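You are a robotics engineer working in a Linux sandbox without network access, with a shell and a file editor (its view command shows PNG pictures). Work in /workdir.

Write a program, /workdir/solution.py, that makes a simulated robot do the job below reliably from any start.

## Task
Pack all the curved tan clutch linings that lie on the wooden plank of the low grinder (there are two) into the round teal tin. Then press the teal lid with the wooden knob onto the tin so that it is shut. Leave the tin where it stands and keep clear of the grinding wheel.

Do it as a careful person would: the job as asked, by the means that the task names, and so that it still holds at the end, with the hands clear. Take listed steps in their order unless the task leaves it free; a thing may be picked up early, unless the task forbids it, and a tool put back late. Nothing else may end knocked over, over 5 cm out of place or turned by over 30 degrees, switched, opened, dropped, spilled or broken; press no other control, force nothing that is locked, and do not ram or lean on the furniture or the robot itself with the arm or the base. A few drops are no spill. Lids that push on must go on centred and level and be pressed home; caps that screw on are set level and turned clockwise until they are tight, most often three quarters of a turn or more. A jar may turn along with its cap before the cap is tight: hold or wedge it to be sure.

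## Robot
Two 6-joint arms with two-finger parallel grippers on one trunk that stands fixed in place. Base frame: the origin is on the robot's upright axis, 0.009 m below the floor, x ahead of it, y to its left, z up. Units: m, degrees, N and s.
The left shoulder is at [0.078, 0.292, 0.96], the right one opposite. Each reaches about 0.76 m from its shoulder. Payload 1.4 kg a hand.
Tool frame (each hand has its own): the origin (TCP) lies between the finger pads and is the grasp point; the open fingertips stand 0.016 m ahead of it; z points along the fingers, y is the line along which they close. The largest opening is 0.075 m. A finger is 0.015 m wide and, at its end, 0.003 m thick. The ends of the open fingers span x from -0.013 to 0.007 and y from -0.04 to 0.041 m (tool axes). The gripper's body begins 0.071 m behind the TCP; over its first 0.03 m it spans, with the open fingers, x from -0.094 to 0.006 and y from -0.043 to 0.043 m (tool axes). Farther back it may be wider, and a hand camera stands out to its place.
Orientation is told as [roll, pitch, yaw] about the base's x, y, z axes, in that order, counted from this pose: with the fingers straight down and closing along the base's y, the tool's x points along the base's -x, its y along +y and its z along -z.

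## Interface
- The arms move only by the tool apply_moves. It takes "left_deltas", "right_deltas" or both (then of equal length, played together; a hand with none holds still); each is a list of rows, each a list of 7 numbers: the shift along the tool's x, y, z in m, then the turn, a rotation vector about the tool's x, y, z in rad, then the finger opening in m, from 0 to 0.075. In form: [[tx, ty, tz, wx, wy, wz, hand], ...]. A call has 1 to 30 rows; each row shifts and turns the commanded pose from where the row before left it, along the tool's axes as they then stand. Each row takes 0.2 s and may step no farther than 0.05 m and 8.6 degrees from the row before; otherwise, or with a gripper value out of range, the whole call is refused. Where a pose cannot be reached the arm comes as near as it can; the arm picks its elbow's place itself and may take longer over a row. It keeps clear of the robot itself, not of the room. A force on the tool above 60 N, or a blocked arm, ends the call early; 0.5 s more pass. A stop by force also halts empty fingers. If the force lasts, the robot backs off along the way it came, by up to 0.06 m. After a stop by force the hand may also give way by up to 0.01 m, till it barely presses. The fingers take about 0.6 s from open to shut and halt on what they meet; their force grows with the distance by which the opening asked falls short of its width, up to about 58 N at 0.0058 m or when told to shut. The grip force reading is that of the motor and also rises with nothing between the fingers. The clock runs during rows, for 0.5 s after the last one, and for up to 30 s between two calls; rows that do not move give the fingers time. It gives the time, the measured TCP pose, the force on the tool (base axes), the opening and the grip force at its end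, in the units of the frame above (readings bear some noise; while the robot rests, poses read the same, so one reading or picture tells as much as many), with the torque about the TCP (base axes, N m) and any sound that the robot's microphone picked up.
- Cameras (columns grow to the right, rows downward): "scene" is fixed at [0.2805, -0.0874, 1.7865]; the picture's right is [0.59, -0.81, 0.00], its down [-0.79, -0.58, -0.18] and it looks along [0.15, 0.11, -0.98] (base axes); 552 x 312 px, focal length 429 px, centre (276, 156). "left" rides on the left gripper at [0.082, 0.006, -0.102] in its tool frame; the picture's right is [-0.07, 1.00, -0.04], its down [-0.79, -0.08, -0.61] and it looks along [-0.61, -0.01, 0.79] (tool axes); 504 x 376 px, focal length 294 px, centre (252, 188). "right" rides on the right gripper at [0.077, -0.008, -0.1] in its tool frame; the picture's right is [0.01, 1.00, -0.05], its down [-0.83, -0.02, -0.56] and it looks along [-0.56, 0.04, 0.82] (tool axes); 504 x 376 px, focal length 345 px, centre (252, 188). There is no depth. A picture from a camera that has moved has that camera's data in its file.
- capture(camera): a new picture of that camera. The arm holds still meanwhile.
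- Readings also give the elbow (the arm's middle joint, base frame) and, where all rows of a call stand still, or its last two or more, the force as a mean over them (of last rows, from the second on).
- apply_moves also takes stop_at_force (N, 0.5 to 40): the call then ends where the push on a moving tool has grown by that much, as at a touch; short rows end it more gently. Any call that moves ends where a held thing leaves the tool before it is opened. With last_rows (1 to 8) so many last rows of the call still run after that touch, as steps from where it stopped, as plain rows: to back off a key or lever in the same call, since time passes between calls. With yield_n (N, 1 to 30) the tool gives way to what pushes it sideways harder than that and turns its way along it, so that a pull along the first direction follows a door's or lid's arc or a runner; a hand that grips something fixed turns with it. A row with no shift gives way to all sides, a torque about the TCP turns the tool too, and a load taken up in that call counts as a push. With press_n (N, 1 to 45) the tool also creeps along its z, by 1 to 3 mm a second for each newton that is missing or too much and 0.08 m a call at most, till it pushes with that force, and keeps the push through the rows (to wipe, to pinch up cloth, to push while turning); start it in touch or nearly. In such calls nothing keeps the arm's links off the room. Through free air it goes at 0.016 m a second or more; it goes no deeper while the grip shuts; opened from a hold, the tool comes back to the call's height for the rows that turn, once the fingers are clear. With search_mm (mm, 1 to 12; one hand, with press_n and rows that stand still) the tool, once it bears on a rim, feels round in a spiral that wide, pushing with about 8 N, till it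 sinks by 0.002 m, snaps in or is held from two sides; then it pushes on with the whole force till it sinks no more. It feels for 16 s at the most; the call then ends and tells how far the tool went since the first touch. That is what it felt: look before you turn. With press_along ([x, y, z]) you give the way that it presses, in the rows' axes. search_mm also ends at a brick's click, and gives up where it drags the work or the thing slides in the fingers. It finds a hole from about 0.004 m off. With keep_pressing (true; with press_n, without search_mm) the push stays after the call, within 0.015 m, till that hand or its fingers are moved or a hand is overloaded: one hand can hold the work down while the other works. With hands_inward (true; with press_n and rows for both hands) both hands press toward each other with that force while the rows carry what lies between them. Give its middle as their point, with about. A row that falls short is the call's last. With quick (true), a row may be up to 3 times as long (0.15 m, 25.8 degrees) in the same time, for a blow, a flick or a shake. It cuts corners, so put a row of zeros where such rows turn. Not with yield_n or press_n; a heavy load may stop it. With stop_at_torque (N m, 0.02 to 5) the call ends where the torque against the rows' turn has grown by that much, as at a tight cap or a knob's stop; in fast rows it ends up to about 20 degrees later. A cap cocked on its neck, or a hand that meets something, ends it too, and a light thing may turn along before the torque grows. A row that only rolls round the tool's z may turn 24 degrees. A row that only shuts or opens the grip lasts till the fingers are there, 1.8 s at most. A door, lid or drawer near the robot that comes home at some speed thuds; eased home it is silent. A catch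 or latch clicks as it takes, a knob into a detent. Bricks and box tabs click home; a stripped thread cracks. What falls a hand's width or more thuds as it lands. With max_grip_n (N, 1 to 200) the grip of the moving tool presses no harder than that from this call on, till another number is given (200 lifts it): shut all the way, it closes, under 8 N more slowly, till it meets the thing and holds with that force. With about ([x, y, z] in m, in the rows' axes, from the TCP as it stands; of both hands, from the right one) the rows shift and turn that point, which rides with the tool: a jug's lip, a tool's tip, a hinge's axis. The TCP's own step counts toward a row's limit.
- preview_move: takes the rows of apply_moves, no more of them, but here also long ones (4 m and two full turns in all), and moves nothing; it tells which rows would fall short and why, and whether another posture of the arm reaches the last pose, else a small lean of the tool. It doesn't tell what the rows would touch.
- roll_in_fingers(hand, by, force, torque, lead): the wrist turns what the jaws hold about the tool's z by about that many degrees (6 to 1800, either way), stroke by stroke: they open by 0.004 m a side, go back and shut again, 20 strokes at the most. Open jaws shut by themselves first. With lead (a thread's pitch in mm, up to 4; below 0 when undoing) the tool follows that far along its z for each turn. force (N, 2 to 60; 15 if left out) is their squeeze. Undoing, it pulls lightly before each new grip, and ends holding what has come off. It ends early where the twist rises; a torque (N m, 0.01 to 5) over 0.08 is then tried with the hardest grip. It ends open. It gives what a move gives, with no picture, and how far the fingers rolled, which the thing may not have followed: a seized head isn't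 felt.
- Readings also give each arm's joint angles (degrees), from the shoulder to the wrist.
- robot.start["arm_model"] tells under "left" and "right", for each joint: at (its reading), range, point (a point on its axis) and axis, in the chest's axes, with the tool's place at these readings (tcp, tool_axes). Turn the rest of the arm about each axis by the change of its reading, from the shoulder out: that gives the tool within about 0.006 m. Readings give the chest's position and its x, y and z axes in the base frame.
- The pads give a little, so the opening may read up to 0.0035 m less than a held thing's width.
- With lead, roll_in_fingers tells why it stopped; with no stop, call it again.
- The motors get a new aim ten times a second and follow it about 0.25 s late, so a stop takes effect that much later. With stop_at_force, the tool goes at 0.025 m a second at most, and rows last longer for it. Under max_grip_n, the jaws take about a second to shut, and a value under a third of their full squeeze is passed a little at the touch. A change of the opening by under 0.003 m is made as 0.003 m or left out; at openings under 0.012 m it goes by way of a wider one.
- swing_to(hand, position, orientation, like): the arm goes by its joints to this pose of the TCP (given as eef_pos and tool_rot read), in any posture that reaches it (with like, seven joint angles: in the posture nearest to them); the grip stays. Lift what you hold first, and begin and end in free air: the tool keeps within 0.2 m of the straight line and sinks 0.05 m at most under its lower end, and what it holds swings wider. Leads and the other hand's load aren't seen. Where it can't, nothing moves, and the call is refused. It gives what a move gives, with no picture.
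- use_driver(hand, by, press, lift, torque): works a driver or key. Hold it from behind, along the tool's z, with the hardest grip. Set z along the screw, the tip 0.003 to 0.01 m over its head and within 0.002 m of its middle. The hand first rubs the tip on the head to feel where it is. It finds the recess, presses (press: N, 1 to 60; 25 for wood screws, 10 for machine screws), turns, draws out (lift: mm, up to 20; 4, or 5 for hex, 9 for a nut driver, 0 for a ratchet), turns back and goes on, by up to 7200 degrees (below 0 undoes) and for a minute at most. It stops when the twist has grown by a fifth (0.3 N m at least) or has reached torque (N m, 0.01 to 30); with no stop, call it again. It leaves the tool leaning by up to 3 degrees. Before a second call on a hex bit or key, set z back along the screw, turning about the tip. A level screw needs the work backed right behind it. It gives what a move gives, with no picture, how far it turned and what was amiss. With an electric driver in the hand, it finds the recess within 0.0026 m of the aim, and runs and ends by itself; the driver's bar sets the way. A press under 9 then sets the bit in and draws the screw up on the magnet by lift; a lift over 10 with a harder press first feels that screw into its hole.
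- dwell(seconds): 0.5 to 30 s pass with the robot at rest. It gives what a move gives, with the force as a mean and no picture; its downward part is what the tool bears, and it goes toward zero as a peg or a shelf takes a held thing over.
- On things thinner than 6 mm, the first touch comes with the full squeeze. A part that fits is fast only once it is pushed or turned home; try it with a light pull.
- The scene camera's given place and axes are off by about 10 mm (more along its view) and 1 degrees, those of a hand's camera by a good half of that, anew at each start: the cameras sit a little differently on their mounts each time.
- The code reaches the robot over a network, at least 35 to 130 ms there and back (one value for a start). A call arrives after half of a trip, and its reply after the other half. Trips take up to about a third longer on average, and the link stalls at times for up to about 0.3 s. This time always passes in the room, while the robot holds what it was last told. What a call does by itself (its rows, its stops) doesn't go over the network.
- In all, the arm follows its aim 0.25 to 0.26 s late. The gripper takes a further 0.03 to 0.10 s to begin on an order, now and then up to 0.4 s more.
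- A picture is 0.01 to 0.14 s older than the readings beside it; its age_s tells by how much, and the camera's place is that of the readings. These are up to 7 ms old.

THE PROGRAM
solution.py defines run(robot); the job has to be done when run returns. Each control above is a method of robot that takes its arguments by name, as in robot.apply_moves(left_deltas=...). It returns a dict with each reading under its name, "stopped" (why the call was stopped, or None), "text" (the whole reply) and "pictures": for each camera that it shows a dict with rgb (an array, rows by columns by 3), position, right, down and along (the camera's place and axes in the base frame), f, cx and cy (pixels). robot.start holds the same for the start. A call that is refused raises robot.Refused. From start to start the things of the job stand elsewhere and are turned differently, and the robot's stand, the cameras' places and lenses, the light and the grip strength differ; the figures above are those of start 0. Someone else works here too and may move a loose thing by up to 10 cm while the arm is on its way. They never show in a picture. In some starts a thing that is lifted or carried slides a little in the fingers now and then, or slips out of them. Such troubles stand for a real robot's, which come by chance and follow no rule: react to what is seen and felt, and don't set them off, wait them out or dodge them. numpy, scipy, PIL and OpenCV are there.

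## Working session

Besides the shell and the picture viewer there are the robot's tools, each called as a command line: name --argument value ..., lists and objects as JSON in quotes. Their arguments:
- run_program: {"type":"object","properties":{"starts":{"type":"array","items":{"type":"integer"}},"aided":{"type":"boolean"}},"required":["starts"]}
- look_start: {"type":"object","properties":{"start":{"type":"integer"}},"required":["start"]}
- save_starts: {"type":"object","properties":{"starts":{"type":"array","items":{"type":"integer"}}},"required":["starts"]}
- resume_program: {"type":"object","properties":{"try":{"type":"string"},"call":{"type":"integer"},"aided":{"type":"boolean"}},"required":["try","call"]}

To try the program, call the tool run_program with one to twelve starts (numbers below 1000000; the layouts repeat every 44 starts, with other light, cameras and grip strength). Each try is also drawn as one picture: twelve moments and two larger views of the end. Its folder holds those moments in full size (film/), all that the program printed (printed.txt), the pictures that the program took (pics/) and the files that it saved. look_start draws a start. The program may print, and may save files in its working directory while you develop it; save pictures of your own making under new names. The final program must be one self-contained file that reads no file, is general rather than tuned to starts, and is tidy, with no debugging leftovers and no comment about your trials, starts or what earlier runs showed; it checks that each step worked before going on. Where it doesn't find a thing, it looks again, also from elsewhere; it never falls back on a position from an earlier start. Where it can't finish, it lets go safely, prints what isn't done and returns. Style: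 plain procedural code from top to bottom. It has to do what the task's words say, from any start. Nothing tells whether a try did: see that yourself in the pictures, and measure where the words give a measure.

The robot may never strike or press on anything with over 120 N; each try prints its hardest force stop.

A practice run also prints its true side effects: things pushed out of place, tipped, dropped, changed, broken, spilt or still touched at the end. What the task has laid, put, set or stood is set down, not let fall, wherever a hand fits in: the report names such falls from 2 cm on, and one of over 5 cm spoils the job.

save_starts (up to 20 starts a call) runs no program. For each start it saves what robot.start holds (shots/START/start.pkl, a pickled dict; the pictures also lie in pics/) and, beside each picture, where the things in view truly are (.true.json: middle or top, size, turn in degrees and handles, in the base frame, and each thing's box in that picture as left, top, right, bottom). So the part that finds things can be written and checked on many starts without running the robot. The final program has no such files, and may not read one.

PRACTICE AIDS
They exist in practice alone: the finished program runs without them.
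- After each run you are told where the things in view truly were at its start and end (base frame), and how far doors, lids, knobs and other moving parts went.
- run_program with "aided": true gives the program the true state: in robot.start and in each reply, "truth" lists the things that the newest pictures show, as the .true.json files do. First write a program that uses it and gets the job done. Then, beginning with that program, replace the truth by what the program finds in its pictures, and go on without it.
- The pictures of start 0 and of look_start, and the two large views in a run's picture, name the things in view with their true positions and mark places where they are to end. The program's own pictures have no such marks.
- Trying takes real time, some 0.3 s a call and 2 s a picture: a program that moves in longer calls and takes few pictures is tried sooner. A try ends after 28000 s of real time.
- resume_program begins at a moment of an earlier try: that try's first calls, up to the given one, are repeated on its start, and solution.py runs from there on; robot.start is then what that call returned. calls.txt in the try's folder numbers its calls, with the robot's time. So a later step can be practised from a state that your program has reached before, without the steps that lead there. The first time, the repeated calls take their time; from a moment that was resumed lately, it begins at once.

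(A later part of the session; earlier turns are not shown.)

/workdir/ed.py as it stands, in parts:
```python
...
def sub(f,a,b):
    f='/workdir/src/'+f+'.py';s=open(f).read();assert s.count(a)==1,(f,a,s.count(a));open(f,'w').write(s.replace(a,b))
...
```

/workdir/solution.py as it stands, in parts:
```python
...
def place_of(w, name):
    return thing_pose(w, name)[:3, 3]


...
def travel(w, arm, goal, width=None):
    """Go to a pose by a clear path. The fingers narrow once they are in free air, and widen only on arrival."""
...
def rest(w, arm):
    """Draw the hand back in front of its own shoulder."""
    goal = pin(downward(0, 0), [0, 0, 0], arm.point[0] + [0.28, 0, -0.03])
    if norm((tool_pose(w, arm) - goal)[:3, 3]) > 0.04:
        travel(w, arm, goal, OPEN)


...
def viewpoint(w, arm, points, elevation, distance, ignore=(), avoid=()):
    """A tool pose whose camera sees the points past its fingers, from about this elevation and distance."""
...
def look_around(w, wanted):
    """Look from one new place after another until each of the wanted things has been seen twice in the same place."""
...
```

```bash
cd /workdir && cat src/p3.py
```

```text
# ---------------------------------------------------------------- linings in pictures

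def arch(lengthwise, across, sink=0.0):
    """Points of a lining's back, from -1 to 1 each way, with the origin under its middle."""
    angle, radius = np.multiply(lengthwise, LINING_HALF_ARC), LINING_RADIUS - sink
    return xyz(radius * np.sin(angle), np.multiply(across, LINING_WIDTH / 2),
               radius * np.cos(angle) - LINING_RADIUS + LINING_HEIGHT)


def spot_pose(spot):
    """A spot is x, y and heading on the plank, in the grinder's frame."""
    return frame(spot * [1, 1, 0], spot * UP)


def lining_pose(w, spot, x=None):
    return thing_pose(w, "grinder", x) @ spot_pose(spot)


def add_tan_map(w, view):
    """Brightness and tan colour of each pixel, with the grey wheel as the measure of the colour cast."""
    logs = np.log(view.rgb + 8)
    tint = logs[..., :2] - logs[..., 1:]
    angle = np.linspace(0, 2 * np.pi, 60)
    face = carry(inv(camera_pose(view, w.x)) @ thing_pose(w, "grinder"),
                 HUB + xyz(-0.013, 0.075 * np.sin(angle), 0.075 * np.cos(angle)))
    usable = in_sight(view, cover(w, view, "grinder"), face) & (sample(view.rgb, project(view, face))[:, 1] < 235)
    if usable.sum() > 8:
        view.arm.grey = np.median(sample(tint, project(view, face))[usable], 0)
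    red, yellow = np.moveaxis(tint - view.arm.grey, -1, 0)
    tan = np.clip([(yellow - 0.1) / 0.14, 2 + red / 0.05, 1.5 + (yellow - red) / 0.05], 0, 1).prod(0)
    glare = np.clip((view.rgb[..., 0] / max(view.rgb[..., 0].max(), 230) - 0.88) / 0.06, 0, 1)
    view.tan = np.float32(np.dstack([logs[..., 0], 2 * yellow, np.maximum(tan, 0.6 * glare)]))
    view.depth = cover(w, view, "lining")


def lining_evidence(view, seen):
    """For poses in the camera's frame: how much a lining shows there, and what share of it is in sight."""
    border = subdivide(np.array([[-1, -1], [1, -1], [1, 1], [-1, 1], [-1, -1]]), [16, 8, 16, 8])
    middles = (border[1:] + border[:-1]) / 2
    eye = inv(seen)[..., :3, 3]
    points, outward = edge_points([arch(*border.T)], eye)
    deep, inner, outer, beyond = (
        sample(view.tan, project(view, carry(seen, probes))) for probes in
        (arch(*(middles * [0.88, 0.55]).T), points - 0.001 * outward, points + 0.001 * outward, points + 0.004 * outward))
    step, mottle = (uniform_filter1d(np.nan_to_num(inner - other)[..., :2], 3, -2, mode="wrap") for other in (outer, deep))
    evidence = (0.32 * np.tanh(step[..., 0] / 0.12) + 0.35 * np.tanh(norm(step, axis=-1) / 0.2)
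                - 0.2 * np.tanh(norm(mottle, axis=-1) / 0.2) + 0.33 * deep[..., 2] - 0.1 * beyond[..., 2])
    facing = ((arch(*middles.T, -1) - points) * unit(eye[..., None, :] - points)).sum(-1) > 0.15
    visible = facing & in_sight(view, view.depth, carry(seen, points)) & np.isfinite(evidence)
    return np.where(visible, evidence, 0).mean(-1), visible.mean(-1)


def lining_score(w, views, spots):
    poses = lining_pose(w, spots)
    evidence, share = np.sum([lining_evidence(view, inv(camera_pose(view, w.x)) @ poses) for view in views], 0)
    return evidence / (np.maximum(share, 0.6) + 0.3)


def find_linings(w, views, count):
    """Search the whole free end of the plank for up to so many linings."""
    def score(spots):
        spine = carry(lining_pose(w, spots), arch(np.linspace(-0.8, 0.8, 5), 0))
        gaps = distances(w, spine)
        free = np.min([gaps[name].min(1) for name in gaps if name != "plank"], 0) > 0.004
        outside = norm(spine[:, 2] - place_of(w, "tin"), axis=1) > TIN_RADIUS
        return lining_score(w, views, spots) * free * outside
    w.linings = []
    spots = scatter(40000, [PLANK_LOW[0], PLANK_LOW[1], 0], [0.08, PLANK_HIGH[1], np.pi])
    spots = spots[np.argsort(np.concatenate([score(batch) for batch in np.split(spots, 80)]))[-3000:]]
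    for _ in range(count):
        spot, quality = search(score, spots, [0.003, 0.003, 0.1])
        debug(f"lining {spot} {quality:.2f}")  # DEV
        if quality > 0.47:
            w.linings.append(spot)


def sight_lining(w, view, spot):
    """Correct the hand's place by where the linings show in a close picture. Tells whether this one may still be there."""
    def seen(x, spot=spot):
        return inv(camera_pose(view, x)) @ lining_pose(w, spot, x)
    def pixel(x, shift=0):
        return project(view, seen(x)[..., :3, 3] + shift)
    def score(shifts):
        evidence = sum(lining_evidence(view, frame(shifts) @ seen(w.x, each))[0] for each in w.linings)
        return evidence - 0.004 * (shifts @ inv(doubt) * shifts).sum(1)
    if lining_evidence(view, seen(w.x)[None])[1][0] < 0.35:
        return True
    slope = slopes(lambda x: seen(x)[..., :3, 3], w.x)
    doubt = slope @ w.cov @ slope.T + 0.003 ** 2 * np.eye(3)
    shift = search(score, RANDOM.multivariate_normal(np.zeros(3), 3 * doubt, 2500), 0.002)[0]
    (evidence,), (share,) = lining_evidence(view, frame([shift]) @ seen(w.x))
    miss, slope = pixel(w.x, shift) - pixel(w.x), slopes(pixel, w.x)
    spread = slope @ w.cov @ slope.T + (0.002 * view.f / seen(w.x)[2, 3]) ** 2 * np.eye(2)
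    debug(f"close look {evidence:.2f} of {share:.2f} off {norm(miss) / view.f * seen(w.x)[2, 3] * 1000:.1f} odd {np.sqrt(miss @ inv(spread) @ miss):.1f}")  # DEV
    if evidence < 0.45 * max(share, 0.3) or miss @ inv(spread) @ miss > 3.3 ** 2:
        return False
    weight = gain(w.cov, slope, 3 ** 2)
    w.x, w.cov = w.x + weight @ miss, w.cov - weight @ slope @ w.cov
    return True


# ---------------------------------------------------------------- planning

def cylinder(radial, axial, radius, low, high):
    side, end = radial - radius, np.maximum(low - axial, axial - high)
    return np.hypot(np.maximum(side, 0), np.maximum(end, 0)) + np.minimum(np.maximum(side, end), 0)


def box(points, low, high):
    x, y, z = np.moveaxis(np.maximum(low - points, points - high), -1, 0)
    outside = np.sqrt(np.maximum(x, 0) ** 2 + np.maximum(y, 0) ** 2 + np.maximum(z, 0) ** 2)
    return outside + np.minimum(np.maximum(np.maximum(x, y), z), 0)


def distances(w, points):
    """Distance of the points from each solid that stands in the room."""
    if "grinder" not in w.things:
        return {"grinder": points[..., 2] - w.safe_height}
    local = carry(inv(thing_pose(w, "grinder")), points)
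    radial = np.hypot(local[..., 1], local[..., 2] - HUB[2])
    parts = [cylinder(radial, local[..., 0], *part) for part in GRINDER_PARTS]
    gaps = {"grinder": np.min(parts, 0), "plank": box(local, PLANK_LOW, PLANK_HIGH)}
    for name, thing in w.things.items():
        if name != "grinder" and not thing.holder:
            x, y, z = np.moveaxis(carry(inv(thing_pose(w, name)), points), -1, 0)
            radial = np.hypot(x, y)
            if name == "tin":
                gaps[name] = cylinder(radial, z, TIN_RADIUS, -1, TIN_HEIGHT)
            else:
                gaps[name] = np.minimum(cylinder(radial, z, LID_RADIUS, -1, 0.022), cylinder(radial, z, 0.011, 0, LID_HEIGHT))
    if w.linings:
        gaps["lining"] = np.min([box(carry(inv(lining_pose(w, spot)), points), *LINING_BOX) for spot in w.linings], 0)
    return gaps


def room(w, arm, q, width=None, ignore=()):
    """The arm's clearance at true joint angles: 0 is none and 1 is ample."""
    balls = np.vstack([hand_balls(arm, arm.width if width is None else width), arm.load])
    centres, radii = body(arm, q, balls)
    margins = dict(MARGINS, plank=(-0.002, np.where(radii < 0.005, 0.001, 0.01)))
    shares = [((gap - radii - arm.doubt - margins[name][0]) / (margins[name][1] - margins[name][0])).min(-1)
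              for name, gap in distances(w, centres).items() if name not in ignore]
    if "other arm" not in ignore:
        other, sizes = body(arm.other, true_joints(w, arm.other), ROUGH_HAND)
        large = radii > 0.012
        large[9:20] = True
        apart = norm(centres[..., large, None, :] - other, axis=-1) - sizes - radii[large, None]
        shares.append(apart.min((-1, -2)) / 0.02)
    shares.append((norm(centres[..., :2], axis=-1) - radii - TRUNK_RADIUS).min(-1) / 0.012)
    return -np.log(np.exp(-4 * np.clip(shares, -20, 20)).sum(0)) / 4


def joints_for(w, arm, poses):
    """True joint angles for tool poses, and a penalty for those near the end of the arm's range."""
    q, spare = inverse(arm, poses)
    read = q - joint_error(w, arm, arm.q)
    slack = np.minimum(read - arm.limits[0], arm.limits[1] - read).min(-1)
    stretch = np.interp(spare, [-1, 0.003, 0.02, 0.06], [300, 0.8, 0.3, 0])
    return q, stretch + np.interp(slack, [-10, 0.03, 0.15], [500, 0.7, 0])


def overhang(points):
    """How far points, given in the grinder's frame, lie beyond the plank's edge."""
    return np.maximum(PLANK_LOW - points, points - PLANK_HIGH)[..., :2].max(-1)


def exposure(w, arm, q):
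    """How badly a carried thing would land from here, by its height and its nearness to the plank's edge."""
    if not len(arm.load):
        return np.zeros(q.shape[:-1])
    load = carry(inv(thing_pose(w, "grinder")) @ forward(arm, q), arm.load[:, :3])
    return (overhang(load).max(-1) / 0.025 + 0.5).clip(0) + load[..., 2].mean(-1) / 0.08


def escape(w, arm, pose, width, ample=2.5):
    """Short steps from a tight pose out to free air, as true joint angles."""
    path = [joints_for(w, arm, pose)[0]]
    heading, best = UP, room(w, arm, path[0], width)
    while (best < ample or eye_height(w, pose @ arm.mount) < 0.025) and len(path) < 20:
        ways = unit(heading + RANDOM.normal(size=(150, 3)) * 0.7)
        q, strain = joints_for(w, arm, frame(0.007 * ways) @ pose)
        rooms = room(w, arm, q, width) - strain
        pick = np.argmax(np.minimum(rooms, min(best + 1, ample + 0.5)) + ways @ (0.15 * heading + 0.1 * UP) - 0.6 * exposure(w, arm, q))
        heading, best, pose = ways[pick], rooms[pick], frame(0.007 * ways[pick]) @ pose
        path.append(q[pick])
    return path


def route(w, arm, goal, width):
    """A clear path to a tool pose, as true joint angles, or None. Its one bend is a point of the direct way, shifted."""
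    out, back = escape(w, arm, tool_pose(w, arm), width), escape(w, arm, goal, width)
    a, b = out[-1], back[-1]
    enough = min(2, room(w, arm, np.array([a, b]), width).min() - 0.2)
    def bends(c):
        return joints_for(w, arm, frame(c[..., :3]) @ forward(arm, a + (b - a) * c[..., 3:].clip(0, 1)))
    def legs(via):
        return np.concatenate([np.linspace(a, via, 20), np.linspace(via, b, 20)])
    def score(c):
        via, strain = bends(c)
        rooms = room(w, arm, legs(via), width)
        return (np.minimum(rooms.min(0), enough) + np.mean(0.15 * np.minimum(rooms, 5) - 0.7 * exposure(w, arm, legs(via)), 0)
                - 0.2 * (norm(via - a, axis=1) + norm(via - b, axis=1)) - (strain - 0.7).clip(0))
    via = (a + b) / 2
    if room(w, arm, legs(via), width).min() < enough:
        options = scatter(400, [-0.2, -0.2, -0.05, 0], [0.2, 0.2, 0.25, 1])
        options[:, :3] *= RANDOM.random((400, 1))
        via = bends(search(score, options, [0.015, 0.015, 0.015, 0.1], 2)[0])[0]
    debug(f"route {len(out)} {len(back)} enough {enough:.1f} got {room(w, arm, legs(via), width).min():.1f} ends {room(w, arm, np.array(out), width).min():.1f} {room(w, arm, np.array(back), width).min():.1f}")  # DEV
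    return out + [via] + back[::-1] if room(w, arm, legs(via), width).min() >= min(0.7, enough) else None


def downward(heading, pitch, roll=0.0):
    """Tool orientations: the fingers point down, pitched towards the heading and rolled about it."""
    return frame(turn=along(heading, UP)) @ frame(turn=along(roll, X)) @ frame(turn=along(np.pi - pitch, Y))


def pin(turned, tool_point, place):
    """Shift tool poses so that a point of the tool lies at a place."""
    return frame(place) @ turned @ frame(-np.asarray(tool_point))


# ---------------------------------------------------------------- moving

def take_readings(w, reply):
    for arm in w.arms:
        arm.q = inverse(arm, read_pose(reply, arm.hand))[0]
        arm.width = reply[arm.hand + "_width"]
    w.heard += str(reply.get("heard") or "")


def in_steps(arm, path, pace):
    """Fill in a path of joint angles so that the tool goes no farther than the pace from one to the next."""
    shifts, turns = steps_between(forward(arm, path))
    return subdivide(path, 1 + np.int32(np.maximum(norm(shifts, axis=1), 0.3 * norm(turns, axis=1)) / pace))


def send(w, arm, aims, **options):
    """Command these joint angles, one a row. If they are cut short, the arm is told to stay where it is."""
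    shifts, turns = steps_between(forward(arm, in_steps(arm, np.array([arm.aim, *aims]), 0.035)))
    rows = np.column_stack([shifts, turns, np.full(len(turns), arm.grip)]).tolist()
    arm.aim = aims[-1]
    for first in range(0, len(rows), 30):
        reply = w.robot.apply_moves(**{arm.hand + "_deltas": rows[first:first + 30]}, **options)
        take_readings(w, reply)
        if reply.get("heard"): debug(f"HEARD {reply['heard']}")  # DEV
        if reply["stopped"] or "out of reach" in reply["text"]:
            debug(f"STOPPED {reply['stopped']} {[l for l in reply['text'].splitlines() if 'out of reach' in l]}")  # DEV
            arm.aim = arm.q
            with suppress(w.robot.Refused):
                take_readings(w, w.robot.swing_to(hand=arm.hand, position=reply[arm.hand + "_eef_pos"],
                                                  orientation=reply[arm.hand + "_tool_rot"],
                                                  like=reply[arm.hand + "_joint angles"]))
            return False
    return True


def follow(w, arm, path):
    """Go through true joint angles, slowly where it is tight. The command leads each joint by its friction."""
    path = np.array([true_joints(w, arm), *path])
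    rooms = room(w, arm, path)
    wheel_gap(w, arm, path)  # DEV
    paces = np.interp(np.minimum(rooms[:-1], rooms[1:]), [1, 3], [0.008, 0.025])
    read = np.array([arm.q] + [q - joint_error(w, arm, q - path[0] + arm.q) for q in path[1:]])
    leads = arm.lead + lead_for(arm, arm.lift)
    lead, turning, aims, driven = np.clip(arm.aim - arm.q, *leads), arm.q, [], np.zeros(6, bool)
    for target in in_steps(arm, read, paces)[1:]:
        moves = abs(target - turning) > DEAD_BAND
        arm.rising = np.where(moves, target > turning, arm.rising).astype(int)
        turning = np.where(moves, target, turning)
        lead = np.where(moves, leads[arm.rising, range(6)], lead)
        driven |= moves
        aims.append(target + lead)
    if not send(w, arm, aims):
        return False
    arm.lead[arm.rising[driven], driven] += 0.3 * (read[-1] - arm.q)[driven].clip(-0.012, 0.012)
    arm.lead = arm.lead.clip(along([-2.2, 0.3], FRICTION), along([-0.3, 2.2], FRICTION))
    return True


def glide(w, arm, goal, within=0.002, blocked=0.014):
    """Go straight to a near pose and correct what is left over. Tells whether the hand got there."""
    for _ in range(4):
        here = tool_pose(w, arm)
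        (shift,), (turn,) = steps_between(np.array([here, goal]))
        debug(f"  glide {(goal - here)[:3, 3].round(4) * 1000} {np.degrees(norm(turn)):.1f}")  # DEV
        if max(norm(shift), 0.1 * norm(turn)) < within:
            break
        shares = np.linspace(0, 1, 2 + int(norm(shift) / 0.008))[1:]
        poses = here @ frame(along(shares, shift), along(shares, turn))
        if not follow(w, arm, inverse(arm, poses)[0]) or norm((goal - tool_pose(w, arm))[:3, 3]) > blocked:
            debug(f"BLOCKED {(goal - tool_pose(w, arm))[:3, 3].round(4) * 1000}")  # DEV
            return False
    return True


def lift(w, arm, height):
    glide(w, arm, frame(height * UP) @ tool_pose(w, arm), 0.012)


def travel(w, arm, goal, width=None):
    """Go to a pose by a clear path. The fingers narrow once they are in free air, and widen only on arrival."""
    width = arm.grip if width is None else width
    if width < arm.grip:
        out = escape(w, arm, tool_pose(w, arm), arm.width)
        if len(out) > 1 and not follow(w, arm, out):
            return False
        set_fingers(w, arm, width, max_grip_n=200)
    path = route(w, arm, goal, arm.width)
    if path is None or not follow(w, arm, path):
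        return False
    if width > arm.grip:
        set_fingers(w, arm, width)
    return True


def set_fingers(w, arm, width, **options):
    arm.grip = width
    send(w, arm, [arm.aim] * 2, **options)


def rest(w, arm):
    """Draw the hand back in front of its own shoulder."""
    goal = pin(downward(0, 0), [0, 0, 0], arm.point[0] + [0.28, 0, -0.03])
    if norm((tool_pose(w, arm) - goal)[:3, 3]) > 0.04:
        travel(w, arm, goal, OPEN)


# ---------------------------------------------------------------- looking

def capture(w, camera):
    return w.robot.capture(camera=camera)["pictures"][camera]


def look(w, arm, wanted=()):
    """Take a hand picture and learn from it; its `found` names what was seen. Wanted things are sought everywhere."""
    view = read_view(capture(w, arm.hand))
    for each in w.arms:
        note_posture(w, each)
    view.arm, view.q, view.slot = arm, arm.q, arm.slots[-1]
    view.arms = [(each, each.q, each.slots[-1], each.width) for each in w.arms]
    before = tool_pose(w, arm)  # DEV
    view.found = {name for name in ("grinder", "tin", "lid") if name in w.things and track(w, view, name)}
    for name in [name for name in ("lid", "tin", "grinder") if name not in view.found]:
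        thing = w.things.get(name)
        if thing and track(w, view, name, 0 if name == "grinder" or thing.holder else 0.04):
            debug(f"second search found {name}")  # DEV
            view.found.add(name)
        elif name in wanted and view.found and (not thing or shown(w, view, name) > 0.5) and discover(w, view, name):
            view.found.add(name)
    over_rim = eye_height(w, camera_pose(view, w.x)) > TIN_HEIGHT + 0.01
    if over_rim and not arm.doubt and "tin" in w.things and not together(w, w.x) and track(w, view, "rim"):
        view.found.add("tin")
    if len(view.found) > 1:
        arm.doubt = 0
    if "grinder" in w.things:
        add_tan_map(w, view)
    debug(f"look {arm.hand} {sorted(view.found)} hand shift {(tool_pose(w, arm) - before)[:3, 3].round(4) * 1000}", w, view)  # DEV
    return view


def unblocked(w, eyes, points, ignore):
    """Which of the points can be seen from each of the eyes."""
    rays = np.linspace(points, eyes[:, None], 20, axis=-2)[..., 1:-4, :]
    gaps = [gap.min(-1) for name, gap in distances(w, rays).items() if name not in ("plank", "lining", *ignore)]
    return np.min(gaps, 0) > 0.004 if gaps else np.ones(rays.shape[:2], bool)


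def viewpoint(w, arm, points, elevation, distance, ignore=(), avoid=()):
    """A tool pose whose camera sees the points past its fingers, from about this elevation and distance."""
    middle = points.mean(0)
    def poses(c):
        return pin(downward(*c.T[:3]), carry(arm.mount, xyz(c.T[3], c.T[4], 1) * c[:, 5:]), middle)
    def score(c):
        camera = poses(c) @ arm.mount
        eye = camera[:, :3, 3]
        x, y, z = np.moveaxis(carry(inv(camera), points), -1, 0)
        inside = np.clip(np.min([arm.field[0] - abs(x / z), arm.field[1] + y / z, -0.05 - y / z], 0) / 0.1, -1, 1)
        seen = np.minimum(inside, unblocked(w, eye, points, ignore))
        q, strain = joints_for(w, arm, poses(c))
        stale = sum(np.maximum(1 - norm(eye - old, axis=1) / 0.12, 0) for old in avoid)
        return (4 * seen.mean(1) + np.minimum(room(w, arm, q, OPEN), 3) - 3 * strain - stale
                - 3 * abs(np.arcsin(unit(eye - middle)[:, 2]) - elevation) - 6 * abs(c[:, 5] - distance)
                - 0.1 * norm(q - arm.q, axis=1))
    low = [-2.5, -0.5, -0.6, -0.3, -0.4, distance - 0.02]
    high = [2.5, 1.2, 0.6, 0.3, -0.2, distance + 0.12]
    best = search(score, scatter(1000, low, high), [0.2, 0.15, 0.15, 0.08, 0.04, 0.02], 5)[0]
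    return poses(best[None])[0]


def look_around(w, wanted):
    """Look from one new place after another until each of the wanted things has been seen twice in the same place."""
    views, eyes, sighted = [], [], []
    for arm in (w.arms[0], w.arms[0], w.arms[1]) * 3:
        middle = carry(thing_pose(w, "grinder"), PLANK_END)[0] if "grinder" in w.things else place_of(w, "lid")
        around = middle + polar(0.13, np.arange(8)[:, None] * np.pi / 4, [0, 0.1]).reshape(-1, 3)
        rest(w, arm.other)
        travel(w, arm, viewpoint(w, arm, around, 0.8, 0.36, ("grinder", "tin", "lid"), eyes), OPEN)
        views.append(look(w, arm, wanted))
        eyes.append(camera_pose(views[-1], w.x)[:3, 3])
        sighted += [w.things[name] for name in views[-1].found]
        missing = [name for name in wanted if sum(thing is w.things.get(name) for thing in sighted) < 2]
        if not missing:
            return views
    raise Stuck("could not find the " + " and the ".join(missing))


def survey(w):
    """Calibrate both hand cameras, and find the lid, the tin and the grinder."""
    for arm in w.arms:
        rest(w, arm)
        calibrate_mount(arm, [read_view(w.robot.start["pictures"][arm.hand]), read_view(capture(w, arm.hand))])
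    place = find_lid(capture(w, "scene"))
    for arm, side in zip(w.arms * 2, (0.05, -0.05, 0.3, -0.3)):
        if place is None:
            ahead = [0.6, side, 0.5] + polar(0.15, np.arange(8) * np.pi / 4, 0)
            rest(w, arm.other)
            travel(w, arm, viewpoint(w, arm, ahead, 0.9, 0.5, ["grinder"]))
            place = find_lid(capture(w, arm.hand))
    if place is None:
        raise Stuck("the lid was not found")
    slot = add_unknowns(w, np.zeros((6, 0)), [*place, 0, 0, 0], [0.025, 0.025, 0.05, 0, 0, 0])
    w.things["lid"] = Record(slot=slot, holder=None)
    return look_around(w, ["lid", "tin", "grinder"])


def look_for_linings(w, views, count):
    """Look over the plank from further places until so many linings are seen on it."""
    grid = xyz(np.linspace(-0.17, -0.03, 5)[:, None], np.linspace(-0.09, 0.09, 6), 0.01).reshape(-1, 3)
    eyes = []
    for arm in (w.arms[1], w.arms[1], w.arms[0], w.arms[1], w.arms[0]):
        points = carry(thing_pose(w, "grinder"), grid)
        points = points[cdist(points, [place_of(w, "tin"), place_of(w, "lid")]).min(1) > 0.06]
        rest(w, arm.other)
        travel(w, arm, viewpoint(w, arm, points, 0.95, 0.27, avoid=eyes), OPEN)
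        views.append(look(w, arm))
        eyes.append(camera_pose(views[-1], w.x)[:3, 3])
        views = [view for view in views if view.found and hasattr(view, "tan")]
        if len(eyes) > 1:
            find_linings(w, views, count)
            if len(w.linings) == count:
                return
```

```bash
cd /workdir && cat src/p4.py src/p5.py src/p9.py src/devtail.py
```

```text
# ---------------------------------------------------------------- packing the linings

PINCH = np.array([-0.001, 0, 0.008])  # where the fingertips meet a lining, in the tool frame
ABOVE = frame(0.012 * UP)
BRINK = 0.012  # a lining with a foot this near the plank's edge may tip over it


def pinch_pose(grasp, width):
    """Tool poses in a lining's frame for grasps: heading, pitch, roll, and shift along and across the lining."""
    heading, pitch, roll, lengthwise, across = grasp.T[:5]
    turned = downward(heading, pitch, roll)
    tips = xyz([0.006, 0.006, -0.007, -0.007], np.array([1, -1, 1, -1]) * (width / 2 + 0.002), 0.016)
    return pin(turned, PINCH, xyz(lengthwise, across, 0.002 - carry(turned, tips - PINCH)[..., 2].min(-1)))


def squared(spot, grasp):
    """The spot that a lining takes as the closing fingers turn and centre it."""
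    heading, _, _, lengthwise, across = grasp.T[:5]
    old, turn = spot[..., 2], np.arctan(np.tan(heading))
    return spot + polar(lengthwise, old, turn) + polar(across, old + np.pi / 2, 0) - polar(lengthwise, old + turn, 0)


def brink(spot):
    """How far a lining's outer foot is beyond the plank's edge."""
    return overhang(carry(spot_pose(spot), arch([-1, 1], 0))).max(-1)


def pinch_score(w, arm, spot, grasps, width, ignore=("other arm",)):
    """Up to 1.3 for a roomy, square and level grasp. Near the plank's edge it must be steep and not move the lining outward."""
    poses = lining_pose(w, spot) @ pinch_pose(grasps, width)
    q, strain = joints_for(w, arm, np.array([poses, ABOVE @ poses]))
    askew, rolled = np.sin(grasps[:, 0]) ** 2, np.square(grasps[:, 2] * (width + 0.02) / 0.016)
    after = squared(spot, grasps)
    risk_now, risk_after = ((1 + brink(each) / BRINK).clip(0) for each in (spot, after))
    outward = (0.3 + (overhang(after) - overhang(spot)) / 0.004).clip(0)
    return (np.minimum(room(w, arm, q, width, ignore).min(0), 1.3) - strain[0] - askew * (0.6 + 2.5 * askew)
            - rolled * (0.2 + rolled) - np.square(grasps[:, [1, 3, 4]] / [3.2, 0.025, 0.01]).sum(1)
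            - risk_after ** 2 - np.minimum(risk_now, 1) * (outward ** 2 + 0.4 * grasps[:, 1] ** 2))


def first_guesses(w, arm, spot, roll):
    """Random grasps of a lining, as far as possible within the arm's reach."""
    grasps = scatter(4000, [-np.pi, -0.5, -roll, -0.008, 0], [np.pi, 1.4, roll, 0.008, 0])
    strain = joints_for(w, arm, lining_pose(w, spot) @ pinch_pose(grasps, 0))[1]
    return grasps[np.argsort(strain > 0.7, kind="stable")[:700]]


def best_of(plans):
    """The best plan; an arm counts for less after each miss."""
    return max(plans, key=lambda plan: plan.quality - 0.25 * plan.arm.misses)


def plan_pinch(w, arm, spot, width):
    """The best grasp of a lining with this arm and opening."""
    grasp, quality = search(lambda grasps: pinch_score(w, arm, spot, grasps, width),
                            first_guesses(w, arm, spot, 0.2), [0.1, 0.1, 0.06, 0.003, 0.001], 6)
    return Record(arm=arm, spot=spot, width=width, poses=pinch_pose(grasp[None], width), quality=quality, grasp=grasp)


def plan_slide(w, arm, spot, side):
    """The short way to one side, in a lining's frame, after which this arm can best pinch it."""
    def ways(c):
        return polar(c[..., 5], side * np.pi / 2 + 0.4 * np.tanh(c[..., 6]), 0)
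    def score(c):
        spots = spot + carry(frame(turn=spot * UP), ways(c))
        gaps = distances(w, carry(lining_pose(w, spots), arch([-1, 0, 1], 0)))
        astray = np.max([brink(spots), -gaps["tin"].min(1), -gaps["lid"].min(1)], 0) + 0.016
        across = 0.003 - box(carry(pinch_pose(c, 0.034), hand_balls(arm, 0.034)[:, :3]), *LINING_BOX).min(1)
        ease = pinch_score(w, arm, spots, c, 0.034, ["other arm", "lining"])
        return np.minimum(ease, 0.9) - 150 * (astray.clip(0) + across.clip(0)) - 4 * abs(c[:, 5] - 0.015)
    options = np.hstack([first_guesses(w, arm, spot, 0.2), scatter(700, [0.015, -1], [0.04, 1])])
    best, quality = search(score, options, [0.1, 0.1, 0.06, 0.003, 0, 0.006, 0.6], 8, 0.75)
    return Record(arm=arm, way=ways(best), quality=quality)


def push_poses(grasp, way):
    """Poses of the shut fingers that slide a lining along a way: beside it, halfway, at the end, and drawn back."""
    ahead, over = np.sign(way * Y), frame(0.004 * UP) @ pinch_pose(grasp, 0)
    finger = subdivide(FINGER_OUTLINE - OPEN / 2 * Y, [8, 20, 1, 4, 30])
    points = carry(over, np.vstack([finger, finger * [1, -1, 1]]))
    front = np.where(points[..., 2] < LINING_HEIGHT - points[..., 0] ** 2 / (2 * LINING_RADIUS), points @ ahead, -1).max(-1)
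    touch = frame(along(-front - LINING_WIDTH / 2, ahead)) @ over
    return np.array([frame(shift) @ touch for shift in (-0.006 * ahead, way / 2, way, way - 0.006 * ahead + 0.012 * UP)])


def plan_push(w, arm, spot, slide):
    """How this arm best makes a slide. Its quality is that of the pinch afterwards, less any lack of room."""
    def score(grasps):
        poses = push_poses(grasps, slide.way)
        q, strain = joints_for(w, arm, lining_pose(w, spot) @ np.array([ABOVE @ poses[0], *poses]))
        clear = np.interp(room(w, arm, q, 0, ["other arm", "lining"]).min(0), [-20, 0.2, 0.7, 1.3], [-80, -1, -0.2, 0])
        lengthwise, across, _ = carry(poses[0], 0.016 * UP)[:, 0].T
        return clear - strain.max(0) - 8 * (abs(across) - 0.018) - (lengthwise / 0.027) ** 4
    grasp, quality = search(score, first_guesses(w, arm, spot, 0.7), [0.15, 0.1, 0.1, 0.004, 0], 8, 0.75)
    return Record(arm=arm, spot=spot, width=0, poses=push_poses(grasp, slide.way), quality=slide.quality + quality,
                  outcome=spot + carry(frame(turn=spot * UP), slide.way)[0])


def best_push(w, spot):
    slides = [best_of(plan_slide(w, arm, spot, side) for arm in w.arms) for side in (-1, 1)]
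    return best_of(plan_push(w, arm, spot, slide) for arm in w.arms for slide in slides)


def reach_lining(w, plan):
    """Bring the fingertips down beside a lining in stages, unless a look on the way shows that it is no longer there."""
    arm = plan.arm
    rest(w, arm.other)
    for ample in (6, 2.5, 0):
        stop = ABOVE @ lining_pose(w, plan.spot) @ plan.poses[0]
        if ample:
            stop = forward(arm, escape(w, arm, stop, plan.width, ample)[-1])
        if not (travel(w, arm, stop, plan.width) and sight_lining(w, look(w, arm), plan.spot)):
            return False
    return glide(w, arm, lining_pose(w, plan.spot) @ plan.poses[0], 0.0015, 0.009)


def push_lining(w, plan):
    if reach_lining(w, plan):
        poses = lining_pose(w, plan.spot) @ plan.poses[1:]
        plan.spot[:] = plan.outcome
        follow(w, plan.arm, inverse(plan.arm, poses[:2])[0])
        peek(w, plan.arm)  # DEV
        follow(w, plan.arm, inverse(plan.arm, poses[2:])[0])


def draw_in(w, arm):
    """Move the open fingers a little towards the plank's middle, so that the outer one meets the lining first."""
    here = tool_pose(w, arm)
    across = unit(here[:3, 1] * [1, 1, 0])
    inward = across * np.sign(across @ (carry(thing_pose(w, "grinder"), PLANK_END)[0] - here[:3, 3]))
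    for pose in frame(along([0.006, 0.004, 0.002], inward)) @ here:
        if room(w, arm, inverse(arm, pose)[0], ignore=["lining", "tin", "plank"]) > 0.6:
            glide(w, arm, pose, 0.0015)
            break


def holds(arm):
    return arm.grip == 0 and 0.002 < arm.width < 0.036


def pick_lining(w, plan):
    arm = plan.arm
    if not reach_lining(w, plan):
        return False
    after = squared(plan.spot, plan.grasp)
    arm.held = inv(tool_pose(w, arm)) @ lining_pose(w, after)
    if max(brink(plan.spot), brink(after)) > -BRINK:
        draw_in(w, arm)
    peek(w, arm)  # DEV
    set_fingers(w, arm, 0, max_grip_n=12)
    debug(f"width {arm.width}")  # DEV
    if not holds(arm):
        set_fingers(w, arm, plan.width)
        return False
    back = arch(np.linspace(-0.95, 0.95, 7)[:, None], [-0.8, 0.8], 0.002).reshape(-1, 3)
    if arm.width < LINING_WIDTH / 2:  # it has rolled onto one of its sides
        x, y, z = back.T
        back = np.vstack([xyz(x, side * (z - z.max()), y + LINING_WIDTH / 2) for side in (-1, 1)])
    arm.source = tool_pose(w, arm)
    arm.load = np.column_stack([carry(arm.held, back), np.full(len(back), 0.002)])
    w.linings = [spot for spot in w.linings if spot is not plan.spot]
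    peek(w, arm)  # DEV
    return True


def let_go(w, arm):
    arm.load, arm.lift = NO_LOAD, 0
    set_fingers(w, arm, max(arm.width, 0.02) + 0.012)


def clings(w, arm):
    """Whether the lining that was let go still shows on one of the open fingers."""
    view = look(w, arm)
    shifts = RANDOM.normal(size=(1000, 3)) * [0.002, 0.001, 0.002] + along(RANDOM.choice([-0.006, 0.006], 1000), Y)
    turns = RANDOM.normal(size=(1000, 3)) * 0.06
    evidence, share = lining_evidence(view, inv(arm.mount) @ frame(shifts) @ arm.held @ frame(turn=turns))
    debug(f"CLING {(evidence / (share + 0.15)).max():.2f}")  # DEV
    return (evidence / (share + 0.15)).max() > 0.5


def lay_in_tin(w, arm, floor):
    """Lower the held lining until it is at the given height in the tin. Tells whether it was let go there."""
    lining, balls = arm.load[:, :3], np.vstack([hand_balls(arm, 0.032), arm.load])
    balls = balls[balls[:, 3] < 0.005]
    def poses(c):
        return pin(downward(*c.T[:3]), lining.mean(0), place_of(w, "tin") + c[..., 3:])
    def score(c):
        q, strain = joints_for(w, arm, poses(c))
        points = carry(poses(c), balls[:, :3]) - place_of(w, "tin")
        wall = cylinder(-norm(points[..., :2], axis=-1), points[..., 2], -TIN_RADIUS, -1, TIN_HEIGHT) - balls[:, 3]
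        clear = np.min([wall.min(1) / 0.007, room(w, arm, q, 0.032, ["tin"]),
                        room(w, arm, joints_for(w, arm, raised @ poses(c))[0], 0.032)], 0)
        return (np.minimum(clear, 1.5) + 80 * wall[:, -len(lining):].min(1) - strain - 60 * c[:, 5]
                - 300 * np.maximum(floor - points[..., 2].min(1), 0) - 0.05 * norm(q - arm.q, axis=1))
    raised = frame((TIN_HEIGHT + 0.014 - floor) * UP)
    for aside in (0, 0, 0.008, -0.008):
        options = scatter(2000, [-2.5, -0.3, -0.3, 0, 0, 0.015], [2.5, 0.9, 0.3, 0, 0, 0.035])
        best, quality = search(score, options, [0.15, 0.1, 0.1, 0.003, 0.003, 0.003])
        debug(f"lay {best} {quality:.2f}")  # DEV
        best[3:] += polar(aside, best[0], 0)
        tin = place_of(w, "tin")
        if not (holds(arm) and quality > 0 and travel(w, arm, raised @ poses(best))):
            continue
        if "tin" not in look(w, arm).found or norm(place_of(w, "tin") - tin) > 0.01:
            continue
        laid = glide(w, arm, raised @ poses(best), 0.003) and glide(w, arm, poses(best), 0.003) and holds(arm)
        if laid:
            peek(w, arm)  # DEV
            let_go(w, arm)
        glide(w, arm, raised @ poses(best), 0.01)
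        loosen(w, "tin", 0.001 if laid else 0.005)
        if laid:
            for depth in (floor - 0.002, floor + 0.002):
                if clings(w, arm):
                    glide(w, arm, frame(-depth * UP) @ poses(best), 0.01)
                    glide(w, arm, raised @ poses(best), 0.01)
                else:
                    break
            return True
    put_back(w, arm)
    return False


def put_back(w, arm):
    """Set down what the hand still holds where it was picked up."""
    if holds(arm):
        travel(w, arm, frame(0.002 * UP) @ arm.source)
    let_go(w, arm)


def tin_fill(w, arm):
    """Look into the tin: the share of its floor that is covered by something warmer in colour than its metal."""
    floor = polar(np.sqrt(np.linspace(0.02, 1, 20))[:, None] * 0.042, np.arange(40) * np.pi / 20, 0.008).reshape(-1, 3)
    eyes = []
    for _ in range(3):
        travel(w, arm, viewpoint(w, arm, place_of(w, "tin") + floor[-40::5], 1.3, 0.2, ["tin"], eyes), OPEN)
        view = look(w, arm)
        eyes.append(camera_pose(view, w.x)[:3, 3])
        if "tin" in view.found:
            points = carry(inv(camera_pose(view, w.x)), place_of(w, "tin") + floor)
            warmth = np.log(sample(view.rgb, project(view, points)) + 8) @ [1, 0, -1]
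            debug(f"FILL {np.mean(warmth > np.nanpercentile(warmth, 30) + 0.25):.2f}")  # DEV
            return np.mean(warmth > np.nanpercentile(warmth, 30) + 0.25)
    raise Stuck("the tin was lost from sight")


def pack_linings(w, views):
    """Pinch the linings one by one and lay them in the tin; one that is hemmed in is first pushed into the open."""
    fill = 0.05
    for _ in range(10):
        look_for_linings(w, views, 2 - w.packed)
        if not w.linings:
            raise Stuck("a lining was not found")
        pinches = [best_of(plan_pinch(w, arm, spot, width) for arm in w.arms for width in (0.032, 0.046)) for spot in w.linings]
        pinch = max(pinches, key=lambda plan: min(plan.quality, 0.5) + norm(plan.spot[:2]))
        debug(f"pinch {pinch.spot} {pinch.arm.hand} {pinch.width} {pinch.grasp} {pinch.quality:.2f}")  # DEV
        push = best_push(w, pinch.spot) if pinch.quality < 0.2 else pinch
        if push.quality > pinch.quality + 0.4:
            debug(f"PUSH {push.arm.hand} {push.outcome} [] {push.quality:.2f}")  # DEV
            push_lining(w, push)
        elif pinch.quality < -0.5:
            raise Stuck("a lining cannot be reached without touching the wheel")
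        elif pick_lining(w, pinch):
            w.heard = ""
            laid = lay_in_tin(w, pinch.arm, 0.007 + 0.006 * w.packed)
            seen = tin_fill(w, pinch.arm)
            if seen > fill + 0.04 or laid and "thud" not in w.heard:
                w.packed, fill = w.packed + 1, seen
                pinch.arm.misses = pinch.arm.other.misses = 0
        else:
            pinch.arm.misses += 1
        if w.packed == 2:
            return
        views = []
    raise Stuck("a lining could not be picked up")


# ---------------------------------------------------------------- shutting the tin

def lid_fit(w):
    """How far the lid is off the tin's axis, how high its lower edge is over the rim, and its tilt."""
    lid = thing_pose(w, "lid")
    offset = lid[:3, 3] - place_of(w, "tin")
    debug(f"  fit {((offset - TIN_HEIGHT * UP) * 1000).round(1)} tilt {np.degrees(lid[:2, 2]).round(1)}")  # DEV
    return norm(offset[:2]), offset[2] - TIN_HEIGHT, norm(lid[:2, 2])


def lid_is_on(w, depth):
    offset, height, tilt = lid_fit(w)
    return offset < 0.006 and height < depth and tilt < 0.08


def knob_pose(lid, hold):
    """Tool poses that hold a lid: heading, pitch, roll, and the knob's depth in the fingers."""
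    return lid @ pin(downward(*hold.T[:3]), xyz(-0.003, 0, hold.T[3]), KNOB_HEIGHT * UP)


def plan_hold(w, arm):
    """The most upright hold on the knob that also reaches the tin.

    Its last two numbers are the turn on the way and the share of its tilt that the lid still has on arrival.
    """
    lid, tin = thing_pose(w, "lid"), place_of(w, "tin")
    skirt = carry(lid, polar(LID_RADIUS, np.arange(8) * np.pi / 4, 0.012))
    def on_tin(holds, height):
        tilt = along(holds.T[5].clip(0), np.cross(UP, lid[:3, 2]))
        height = TIN_HEIGHT + height + LID_RADIUS * norm(tilt, axis=-1)
        return knob_pose(frame(tin + along(height, UP), along(holds.T[4], UP)) @ frame(turn=tilt), holds)
    def score(holds):
        poses = knob_pose(lid, holds)
        q, strain = joints_for(w, arm, np.array([poses, on_tin(holds, LID_HOME - 0.005), frame(0.03 * UP) @ poses]))
        clear = room(w, arm, q, 0.045, ["other arm", "lid"]).min(0)
        seen = unblocked(w, (poses @ arm.mount)[:, :3, 3], skirt, ["lid"]).mean(1)
        _, pitch, roll, depth, turn, unlevelled = holds.T
        return (np.minimum(clear, 1.8) + seen - strain[0] - strain[1] - abs(pitch - 0.15) - (roll / 0.1) ** 2
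                - ((depth - 0.005) / 0.005) ** 2 - 0.3 * abs(turn) - 1.5 * abs(unlevelled) - 0.5 * abs(q[1, :, 4] - np.pi / 2))
    options = scatter(2000, [-2, 0, 0, 0.005, -0.5, 0], [2, 1.5, 0, 0.008, 0.5, norm(lid[:2, 2])])
    hold, quality = search(score, options, [0.1, 0.1, 0.02, 0.001, 0.1, 0.03])
    return Record(arm=arm, hold=hold, quality=quality, on_rim=on_tin(hold, 0))


def take_lid(w, arm, hold):
    """Grip the lid by its knob; from then on its pose rides with the hand."""
    def goal(height=0.0):
        return frame(height * UP) @ knob_pose(thing_pose(w, "lid"), hold)
    rest(w, arm.other)
    if not travel(w, arm, forward(arm, escape(w, arm, goal(0.03), 0.045, 5)[-1]), 0.045):
        return False
    found, place = look(w, arm).found, place_of(w, "lid")
    if not travel(w, arm, goal(0.03)):
        return False
    for _ in range(2):
        found |= look(w, arm).found
        if "lid" not in found or norm(place_of(w, "lid") - place) > 0.02:
            return False
        if not glide(w, arm, goal()):
            return False
    set_fingers(w, arm, 0, max_grip_n=200)
    debug(f"knob width {arm.width}")  # DEV
    if not holds(arm):
        let_go(w, arm)
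        return False
    note_posture(w, arm)
    lid, arm.source = w.things["lid"], tool_pose(w, arm)
    lid.anchor = inv(arm.source)
    rim = carry(lid.anchor @ thing_pose(w, "lid"), polar(LID_RADIUS - 0.003, np.arange(32) * np.pi / 16, 0.004))
    lid.holder, arm.lift, arm.load = arm, LID_WEIGHT, np.column_stack([rim, np.full(len(rim), 0.004)])
    loosen(w, "lid", 0.002, 0.002, 0.04)
    return True


def lid_goal(w, arm, height, short, dip, turn=0.0):
    """The tool pose that holds the lid this high over the rim, this short of the tin's axis, its near edge dipped."""
    lid, tin = thing_pose(w, "lid"), place_of(w, "tin")
    out = unit((tin - arm.point[0]) * [1, 1, 0])
    tilted = frame(turn=dip * np.cross(out, UP)) @ frame(turn=turn * UP) @ frame(turn=np.cross(lid[:3, 2], UP))
    return pin(tilted, lid[:3, 3], tin + (TIN_HEIGHT + height) * UP - short * out) @ tool_pose(w, arm)


def watch_tin(w, arm, avoid=()):
    """Bring the hand's camera to a side view of the tin."""
    wall = place_of(w, "tin") + polar(0.055, np.arange(8)[:, None] * np.pi / 4, [0, 0.08]).reshape(-1, 3)
    travel(w, arm, viewpoint(w, arm, wall, 0.35, 0.24, ("tin", "lid"), avoid), OPEN)


def see_lid_and_tin(w, arm):
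    """Look with both hands until the free one has seen the tin and the held lid."""
    eyes = []
    for _ in range(4):
        if not holds(arm):
            break
        loosen(w, "lid", 0.003, 0.003, 0.05)
        loosen(w, "tin", 0.003)
        look(w, arm)
        view = look(w, arm.other)
        if {"lid", "tin"} <= view.found:
            return True
        eyes.append(camera_pose(view, w.x)[:3, 3])
        watch_tin(w, arm.other, eyes)
    return False


def seat_lid(w, arm, turn):
    """Carry the lid to the tin, hook its near edge over the rim, and lay it level until it sits."""
    if not (holds(arm) and travel(w, arm, frame(0.02 * UP) @ lid_goal(w, arm, *LID_STROKE[0], turn))):
        return False
    watch_tin(w, arm.other)
    levelled = False
    for _ in range(12):
        if not see_lid_and_tin(w, arm):
            break
        offset, height, tilt = lid_fit(w)
        stroke = np.array([lid_goal(w, arm, *stage) for stage in LID_STROKE])
        if offset < 0.006 and height + LID_RADIUS * tilt < -0.0025:
            if tilt < 0.06 or levelled:
                return True
            levelled = follow(w, arm, [inverse(arm, lid_goal(w, arm, -0.008, 0, 0))[0]])
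        elif height < 0.007:
            lift(w, arm, 0.025)
        elif norm((stroke[0] - tool_pose(w, arm))[:3, 3]) > 0.005:
            glide(w, arm, stroke[0])
        else:
            debug("STROKE")  # DEV
            follow(w, arm, inverse(arm, stroke[1:])[0])
    lift(w, arm, 0.025)
    return False


def press_lid(w, arm):
    """Press straight down, harder and harder until the lid snaps home, then ease off."""
    loose, start = arm.aim, forward(arm, arm.q)
    def push(force):
        return send(w, arm, np.linspace(arm.aim, loose - lead_for(arm, force), 9)[1:])
    w.heard = ""
    for force in (5, 10, 15, 20, 26, 33, 42):
        if not push(force):
            return
        debug(f"press {force} moved {((forward(arm, arm.q) - start)[:3, 3] * 1000).round(1)} F {LOG[-1][2][arm.hand + '_wrist_force']}")  # DEV
        if "snap" in w.heard or norm((forward(arm, arm.q) - start)[:2, 3]) > 0.005 + 0.0004 * force:
            break
    push(2)


def release_lid(w, arm):
    """Open the fingers. A lid that has slipped out of them has to be found anew."""
    pose = thing_pose(w, "lid")
    del w.things["lid"]
    if holds(arm):
        slot = add_unknowns(w, np.zeros((6, len(w.x))), [*pose[:3, 3], *np.cross(UP, pose[:3, 2])],
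                            [0.003, 0.003, 0.004, 0.06, 0.06, 0])
        w.things["lid"] = Record(slot=slot, holder=None)
    loosen(w, "tin", 0.003)
    let_go(w, arm)
    lift(w, arm, 0.03)


def move_lid(w, plan):
    """Take the lid, seat it and press it; one that leans on the tin is only laid on the rim. Tells whether it was pressed."""
    arm, seated, leaning = plan.arm, lid_is_on(w, -0.005), lid_fit(w)[2] > 0.35
    if not take_lid(w, arm, plan.hold):
        arm.misses += 1
        return False
    if not seated:
        lift(w, arm, 0.02)
        if leaning and travel(w, arm, frame(0.02 * UP) @ plan.on_rim):
            glide(w, arm, plan.on_rim)
        elif holds(arm):
            seated = seat_lid(w, arm, plan.hold[4])
            if holds(arm) and not seated:
                travel(w, arm, frame(0.002 * UP) @ arm.source)
    if seated:
        press_lid(w, arm)
    release_lid(w, arm)
    return seated


def shut_tin(w):
    """Work on the lid until it is seen to be home, with the hands off it."""
    for _ in range(8):
        plan = best_of(plan_hold(w, arm) for arm in w.arms)
        debug(f"hold {plan.arm.hand} {plan.hold} {plan.quality:.2f}")  # DEV
        pressed = move_lid(w, plan)
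        rest(w, plan.arm)
        if together(w, w.x):
            watch_tin(w, plan.arm.other)
        if not (together(w, w.x) and {"lid", "tin"} <= look(w, plan.arm.other).found):
            w.things.pop("lid", None)
            look_around(w, ["lid", "tin"])
        snapped = "snap" in w.heard.split("pop")[-1]
        if (snapped or pressed) and lid_is_on(w, LID_HOME + (0.004 if snapped else -0.0005)):
            return
    raise Stuck("the lid did not go home")


# ---------------------------------------------------------------- the job

def begin(robot):
    left, right = (read_arm(robot.start, hand) for hand in ("left", "right"))
    left.other, right.other = right, left
    lowest = min(robot.start["left_eef_pos"][2], robot.start["right_eef_pos"][2])
    return Record(robot=robot, arms=[left, right], things={}, linings=[], packed=0, heard="",
                  x=np.zeros(0), cov=np.zeros((0, 0)), safe_height=lowest - 0.08)


def run(robot):
    w = begin(robot)
    try:
        pack_linings(w, survey(w))
        shut_tin(w)
        print("Both linings are in the tin and its lid is pressed home.")
    except (Stuck, robot.Refused) as trouble:
        print(f"Not done: {trouble}. {w.packed} of 2 linings are packed and the tin is not shut.")
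    for arm in w.arms:
        with suppress(robot.Refused):
            if holds(arm):
                put_back(w, arm)
            rest(w, arm)


import pickle, time, traceback
np.set_printoptions(precision=4, suppress=True, linewidth=200)
LOG = []; TRACKS = []; T0 = time.time(); CLOCK = [0]; WORLD = []
def debug_track(**k): TRACKS.append(k)
def debug(text, w=None, view=None):
    if view is not None:
        im = np.ascontiguousarray(LOG[-1][2]['pictures'][view.arm.hand]['rgb'][..., ::-1]); C = inv(camera_pose(view, w.x))
        def dot(q, c):
            if abs(q).max() < 2000: cv2.circle(im, tuple((q * 4).round().astype(int).tolist()), 4, c, -1, 8, 2)
        for r in TRACKS:
            text += f" {r['name']}:{r['share']:.2f}/{r['visible'].sum()}/{np.median(abs(r['misses'])):.2f}"
            for q, vis, u in zip(r['pixels'], r['visible'], r['use']): dot(q, (0, 255, 255) if u else (0, 0, 255) if vis else (255, 0, 0))
        TRACKS.clear()
        for s in w.linings:
            for q in project(view, carry(C @ lining_pose(w, s), arch(np.linspace(-1, 1, 7)[:, None], [-1, 1]).reshape(-1, 3))): dot(q, (255, 0, 255))
        for q in project(view, carry(inv(view.arm.mount), view.arm.load[:, :3])): dot(q, (0, 255, 0))
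        cv2.imwrite(f"v{len(LOG) - 1:03d}_{view.arm.hand}.jpg", im[::-1, ::-1], [1, 92])
    print(f"[{len(LOG) - 1} t={CLOCK[0]:.0f}] {text}", file=open("dbg.txt", "a"))
def peek(w, arm):
    import copy
    r = w.robot; w.robot = None; v = copy.deepcopy(w); w.robot = v.robot = r
    debug("peek"); look(v, v.arms[arm.hand == 'right'])
def wheel_gap(w, arm, path):
    if 'grinder' in w.things:
        C, r = body(arm, path, np.vstack([hand_balls(arm, arm.width), arm.load])); g = (distances(w, C)['grinder'] - r).min(1) * 1000
        if g.min() < 9.5: debug(f"WHEEL {g.min():.0f} at {g.argmin()}/{len(g)}")
class Rec:
    def __init__(s, r): s.r = r; s.start = r.start; s.Refused = r.Refused; LOG.append(('start', {}, r.start))
    def __getattr__(s, n):
        f = getattr(s.r, n)
        def g(**k):
            o = f(**k); LOG.append((n, k, o)); CLOCK[0] = o.get('t', CLOCK[0]); return o
        return g
real_run = run; real_begin = begin
def begin(r): WORLD.append(real_begin(r)); return WORLD[0]
def run(robot):
    try: real_run(Rec(robot))
    except Exception: print(traceback.format_exc()[-700:])
    finally:
        pickle.dump(LOG, open('log.pkl', 'wb')); debug(f"end real {time.time() - T0:.0f} s")
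        WORLD[0].robot = None; pickle.dump(WORLD[0], open('world.pkl', 'wb'))
```

```bash
cd /workdir && cp -r src src_old8 && cat ed.py && cat > mkfinal.sh <<'EOF'
#!/bin/bash
cd /workdir; cat src/p*.py | grep -v '# DEV$' | python3 -c "import sys; print(sys.stdin.read().rstrip())" > solution.py
EOF
chmod +x mkfinal.sh && python3 - <<'EOF'
from ed import *
sub('p4','''    for _ in range(3):
        travel(w, arm, viewpoint(w, arm, place_of(w, "tin") + floor''','''    for _ in range(3):
        rest(w, arm.other)
        travel(w, arm, viewpoint(w, arm, place_of(w, "tin") + floor''')
sub('p4','''            return np.mean(warmth > np.nanpercentile(warmth, 30) + 0.25)
''','''            return np.mean(warmth > np.nanpercentile(warmth, 30) + 0.25)
        look_around(w, ["tin"])
''')
EOF
./mkfinal.sh; wc solution.py; awk 'length>120 {print FILENAME": "FNR": "length}' solution.py | wc -l; awk 'length>120 {print FNR": "$0}' solution.py; python3 -m pyflakes solution.py; python3 -m pycodestyle --max-line-length=120 solution.py | head
```

```text
import re
def sub(f,a,b):
    f='/workdir/src/'+f+'.py';s=open(f).read();assert s.count(a)==1,(f,a,s.count(a));open(f,'w').write(s.replace(a,b))
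def fun(f,name,new):
    f='/workdir/src/'+f+'.py';s=open(f).read();m=re.search(r'^def %s\(.*?(?=^def |^# ---|\Z)'%name,s,re.S|re.M);open(f,'w').write(s[:m.start()]+(new.strip('\n')+'\n\n\n' if new else '')+s[m.end():])
 1477  9212 71345 solution.py
17
31: LID_STROKE = [(0.013, 0.006, 0.1), (0.004, 0.006, 0.1), (-0.001, 0.006, 0.1), (-0.003, 0.002, 0.1), (-0.005, -0.003, 0.09),
375:     poses = [(name, thing_pose(w, name)) for name in w.things] + [("lining", lining_pose(w, spot)) for spot in w.linings]
469:     if share < (0.48 if unsure else 0.15 if together(w, w.x) else 0.3) or unsure and together(w, x[:-6]) and not together(w, w.x):
605:         (arch(*(middles * [0.88, 0.55]).T), points - 0.001 * outward, points + 0.001 * outward, points + 0.004 * outward))
606:     step, mottle = (uniform_filter1d(np.nan_to_num(inner - other)[..., :2], 3, -2, mode="wrap") for other in (outer, deep))
638:     """Correct the hand's place by where the linings show in a close picture. Tells whether this one may still be there."""
689:                 gaps[name] = np.minimum(cylinder(radial, z, LID_RADIUS, -1, 0.022), cylinder(radial, z, 0.011, 0, LID_HEIGHT))
742:         pick = np.argmax(np.minimum(rooms, min(best + 1, ample + 0.5)) + ways @ (0.15 * heading + 0.1 * UP) - 0.6 * exposure(w, arm, q))
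749:     """A clear path to a tool pose, as true joint angles, or None. Its one bend is a point of the direct way, shifted."""
760:         return (np.minimum(rooms.min(0), enough) + np.mean(0.15 * np.minimum(rooms, 5) - 0.7 * exposure(w, arm, legs(via)), 0)
1022:     """Up to 1.3 for a roomy, square and level grasp. Near the plank's edge it must be steep and not move the lining outward."""
1074:     front = np.where(points[..., 2] < LINING_HEIGHT - points[..., 0] ** 2 / (2 * LINING_RADIUS), points @ ahead, -1).max(-1)
1076:     return np.array([frame(shift) @ touch for shift in (-0.006 * ahead, way / 2, way, way - 0.006 * ahead + 0.012 * UP)])
1098:     """Bring the fingertips down beside a lining in stages, unless a look on the way shows that it is no longer there."""
1241:         pinches = [best_of(plan_pinch(w, arm, spot, width) for arm in w.arms for width in (0.032, 0.046)) for spot in w.linings]
1300:                 - ((depth - 0.005) / 0.005) ** 2 - 0.3 * abs(turn) - 1.5 * abs(unlevelled) - 0.5 * abs(q[1, :, 4] - np.pi / 2))
1419:     """Take the lid, seat it and press it; one that leans on the tin is only laid on the rim. Tells whether it was pressed."""
python3.13: No module named pyflakes
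python3.13: No module named pycodestyle
```

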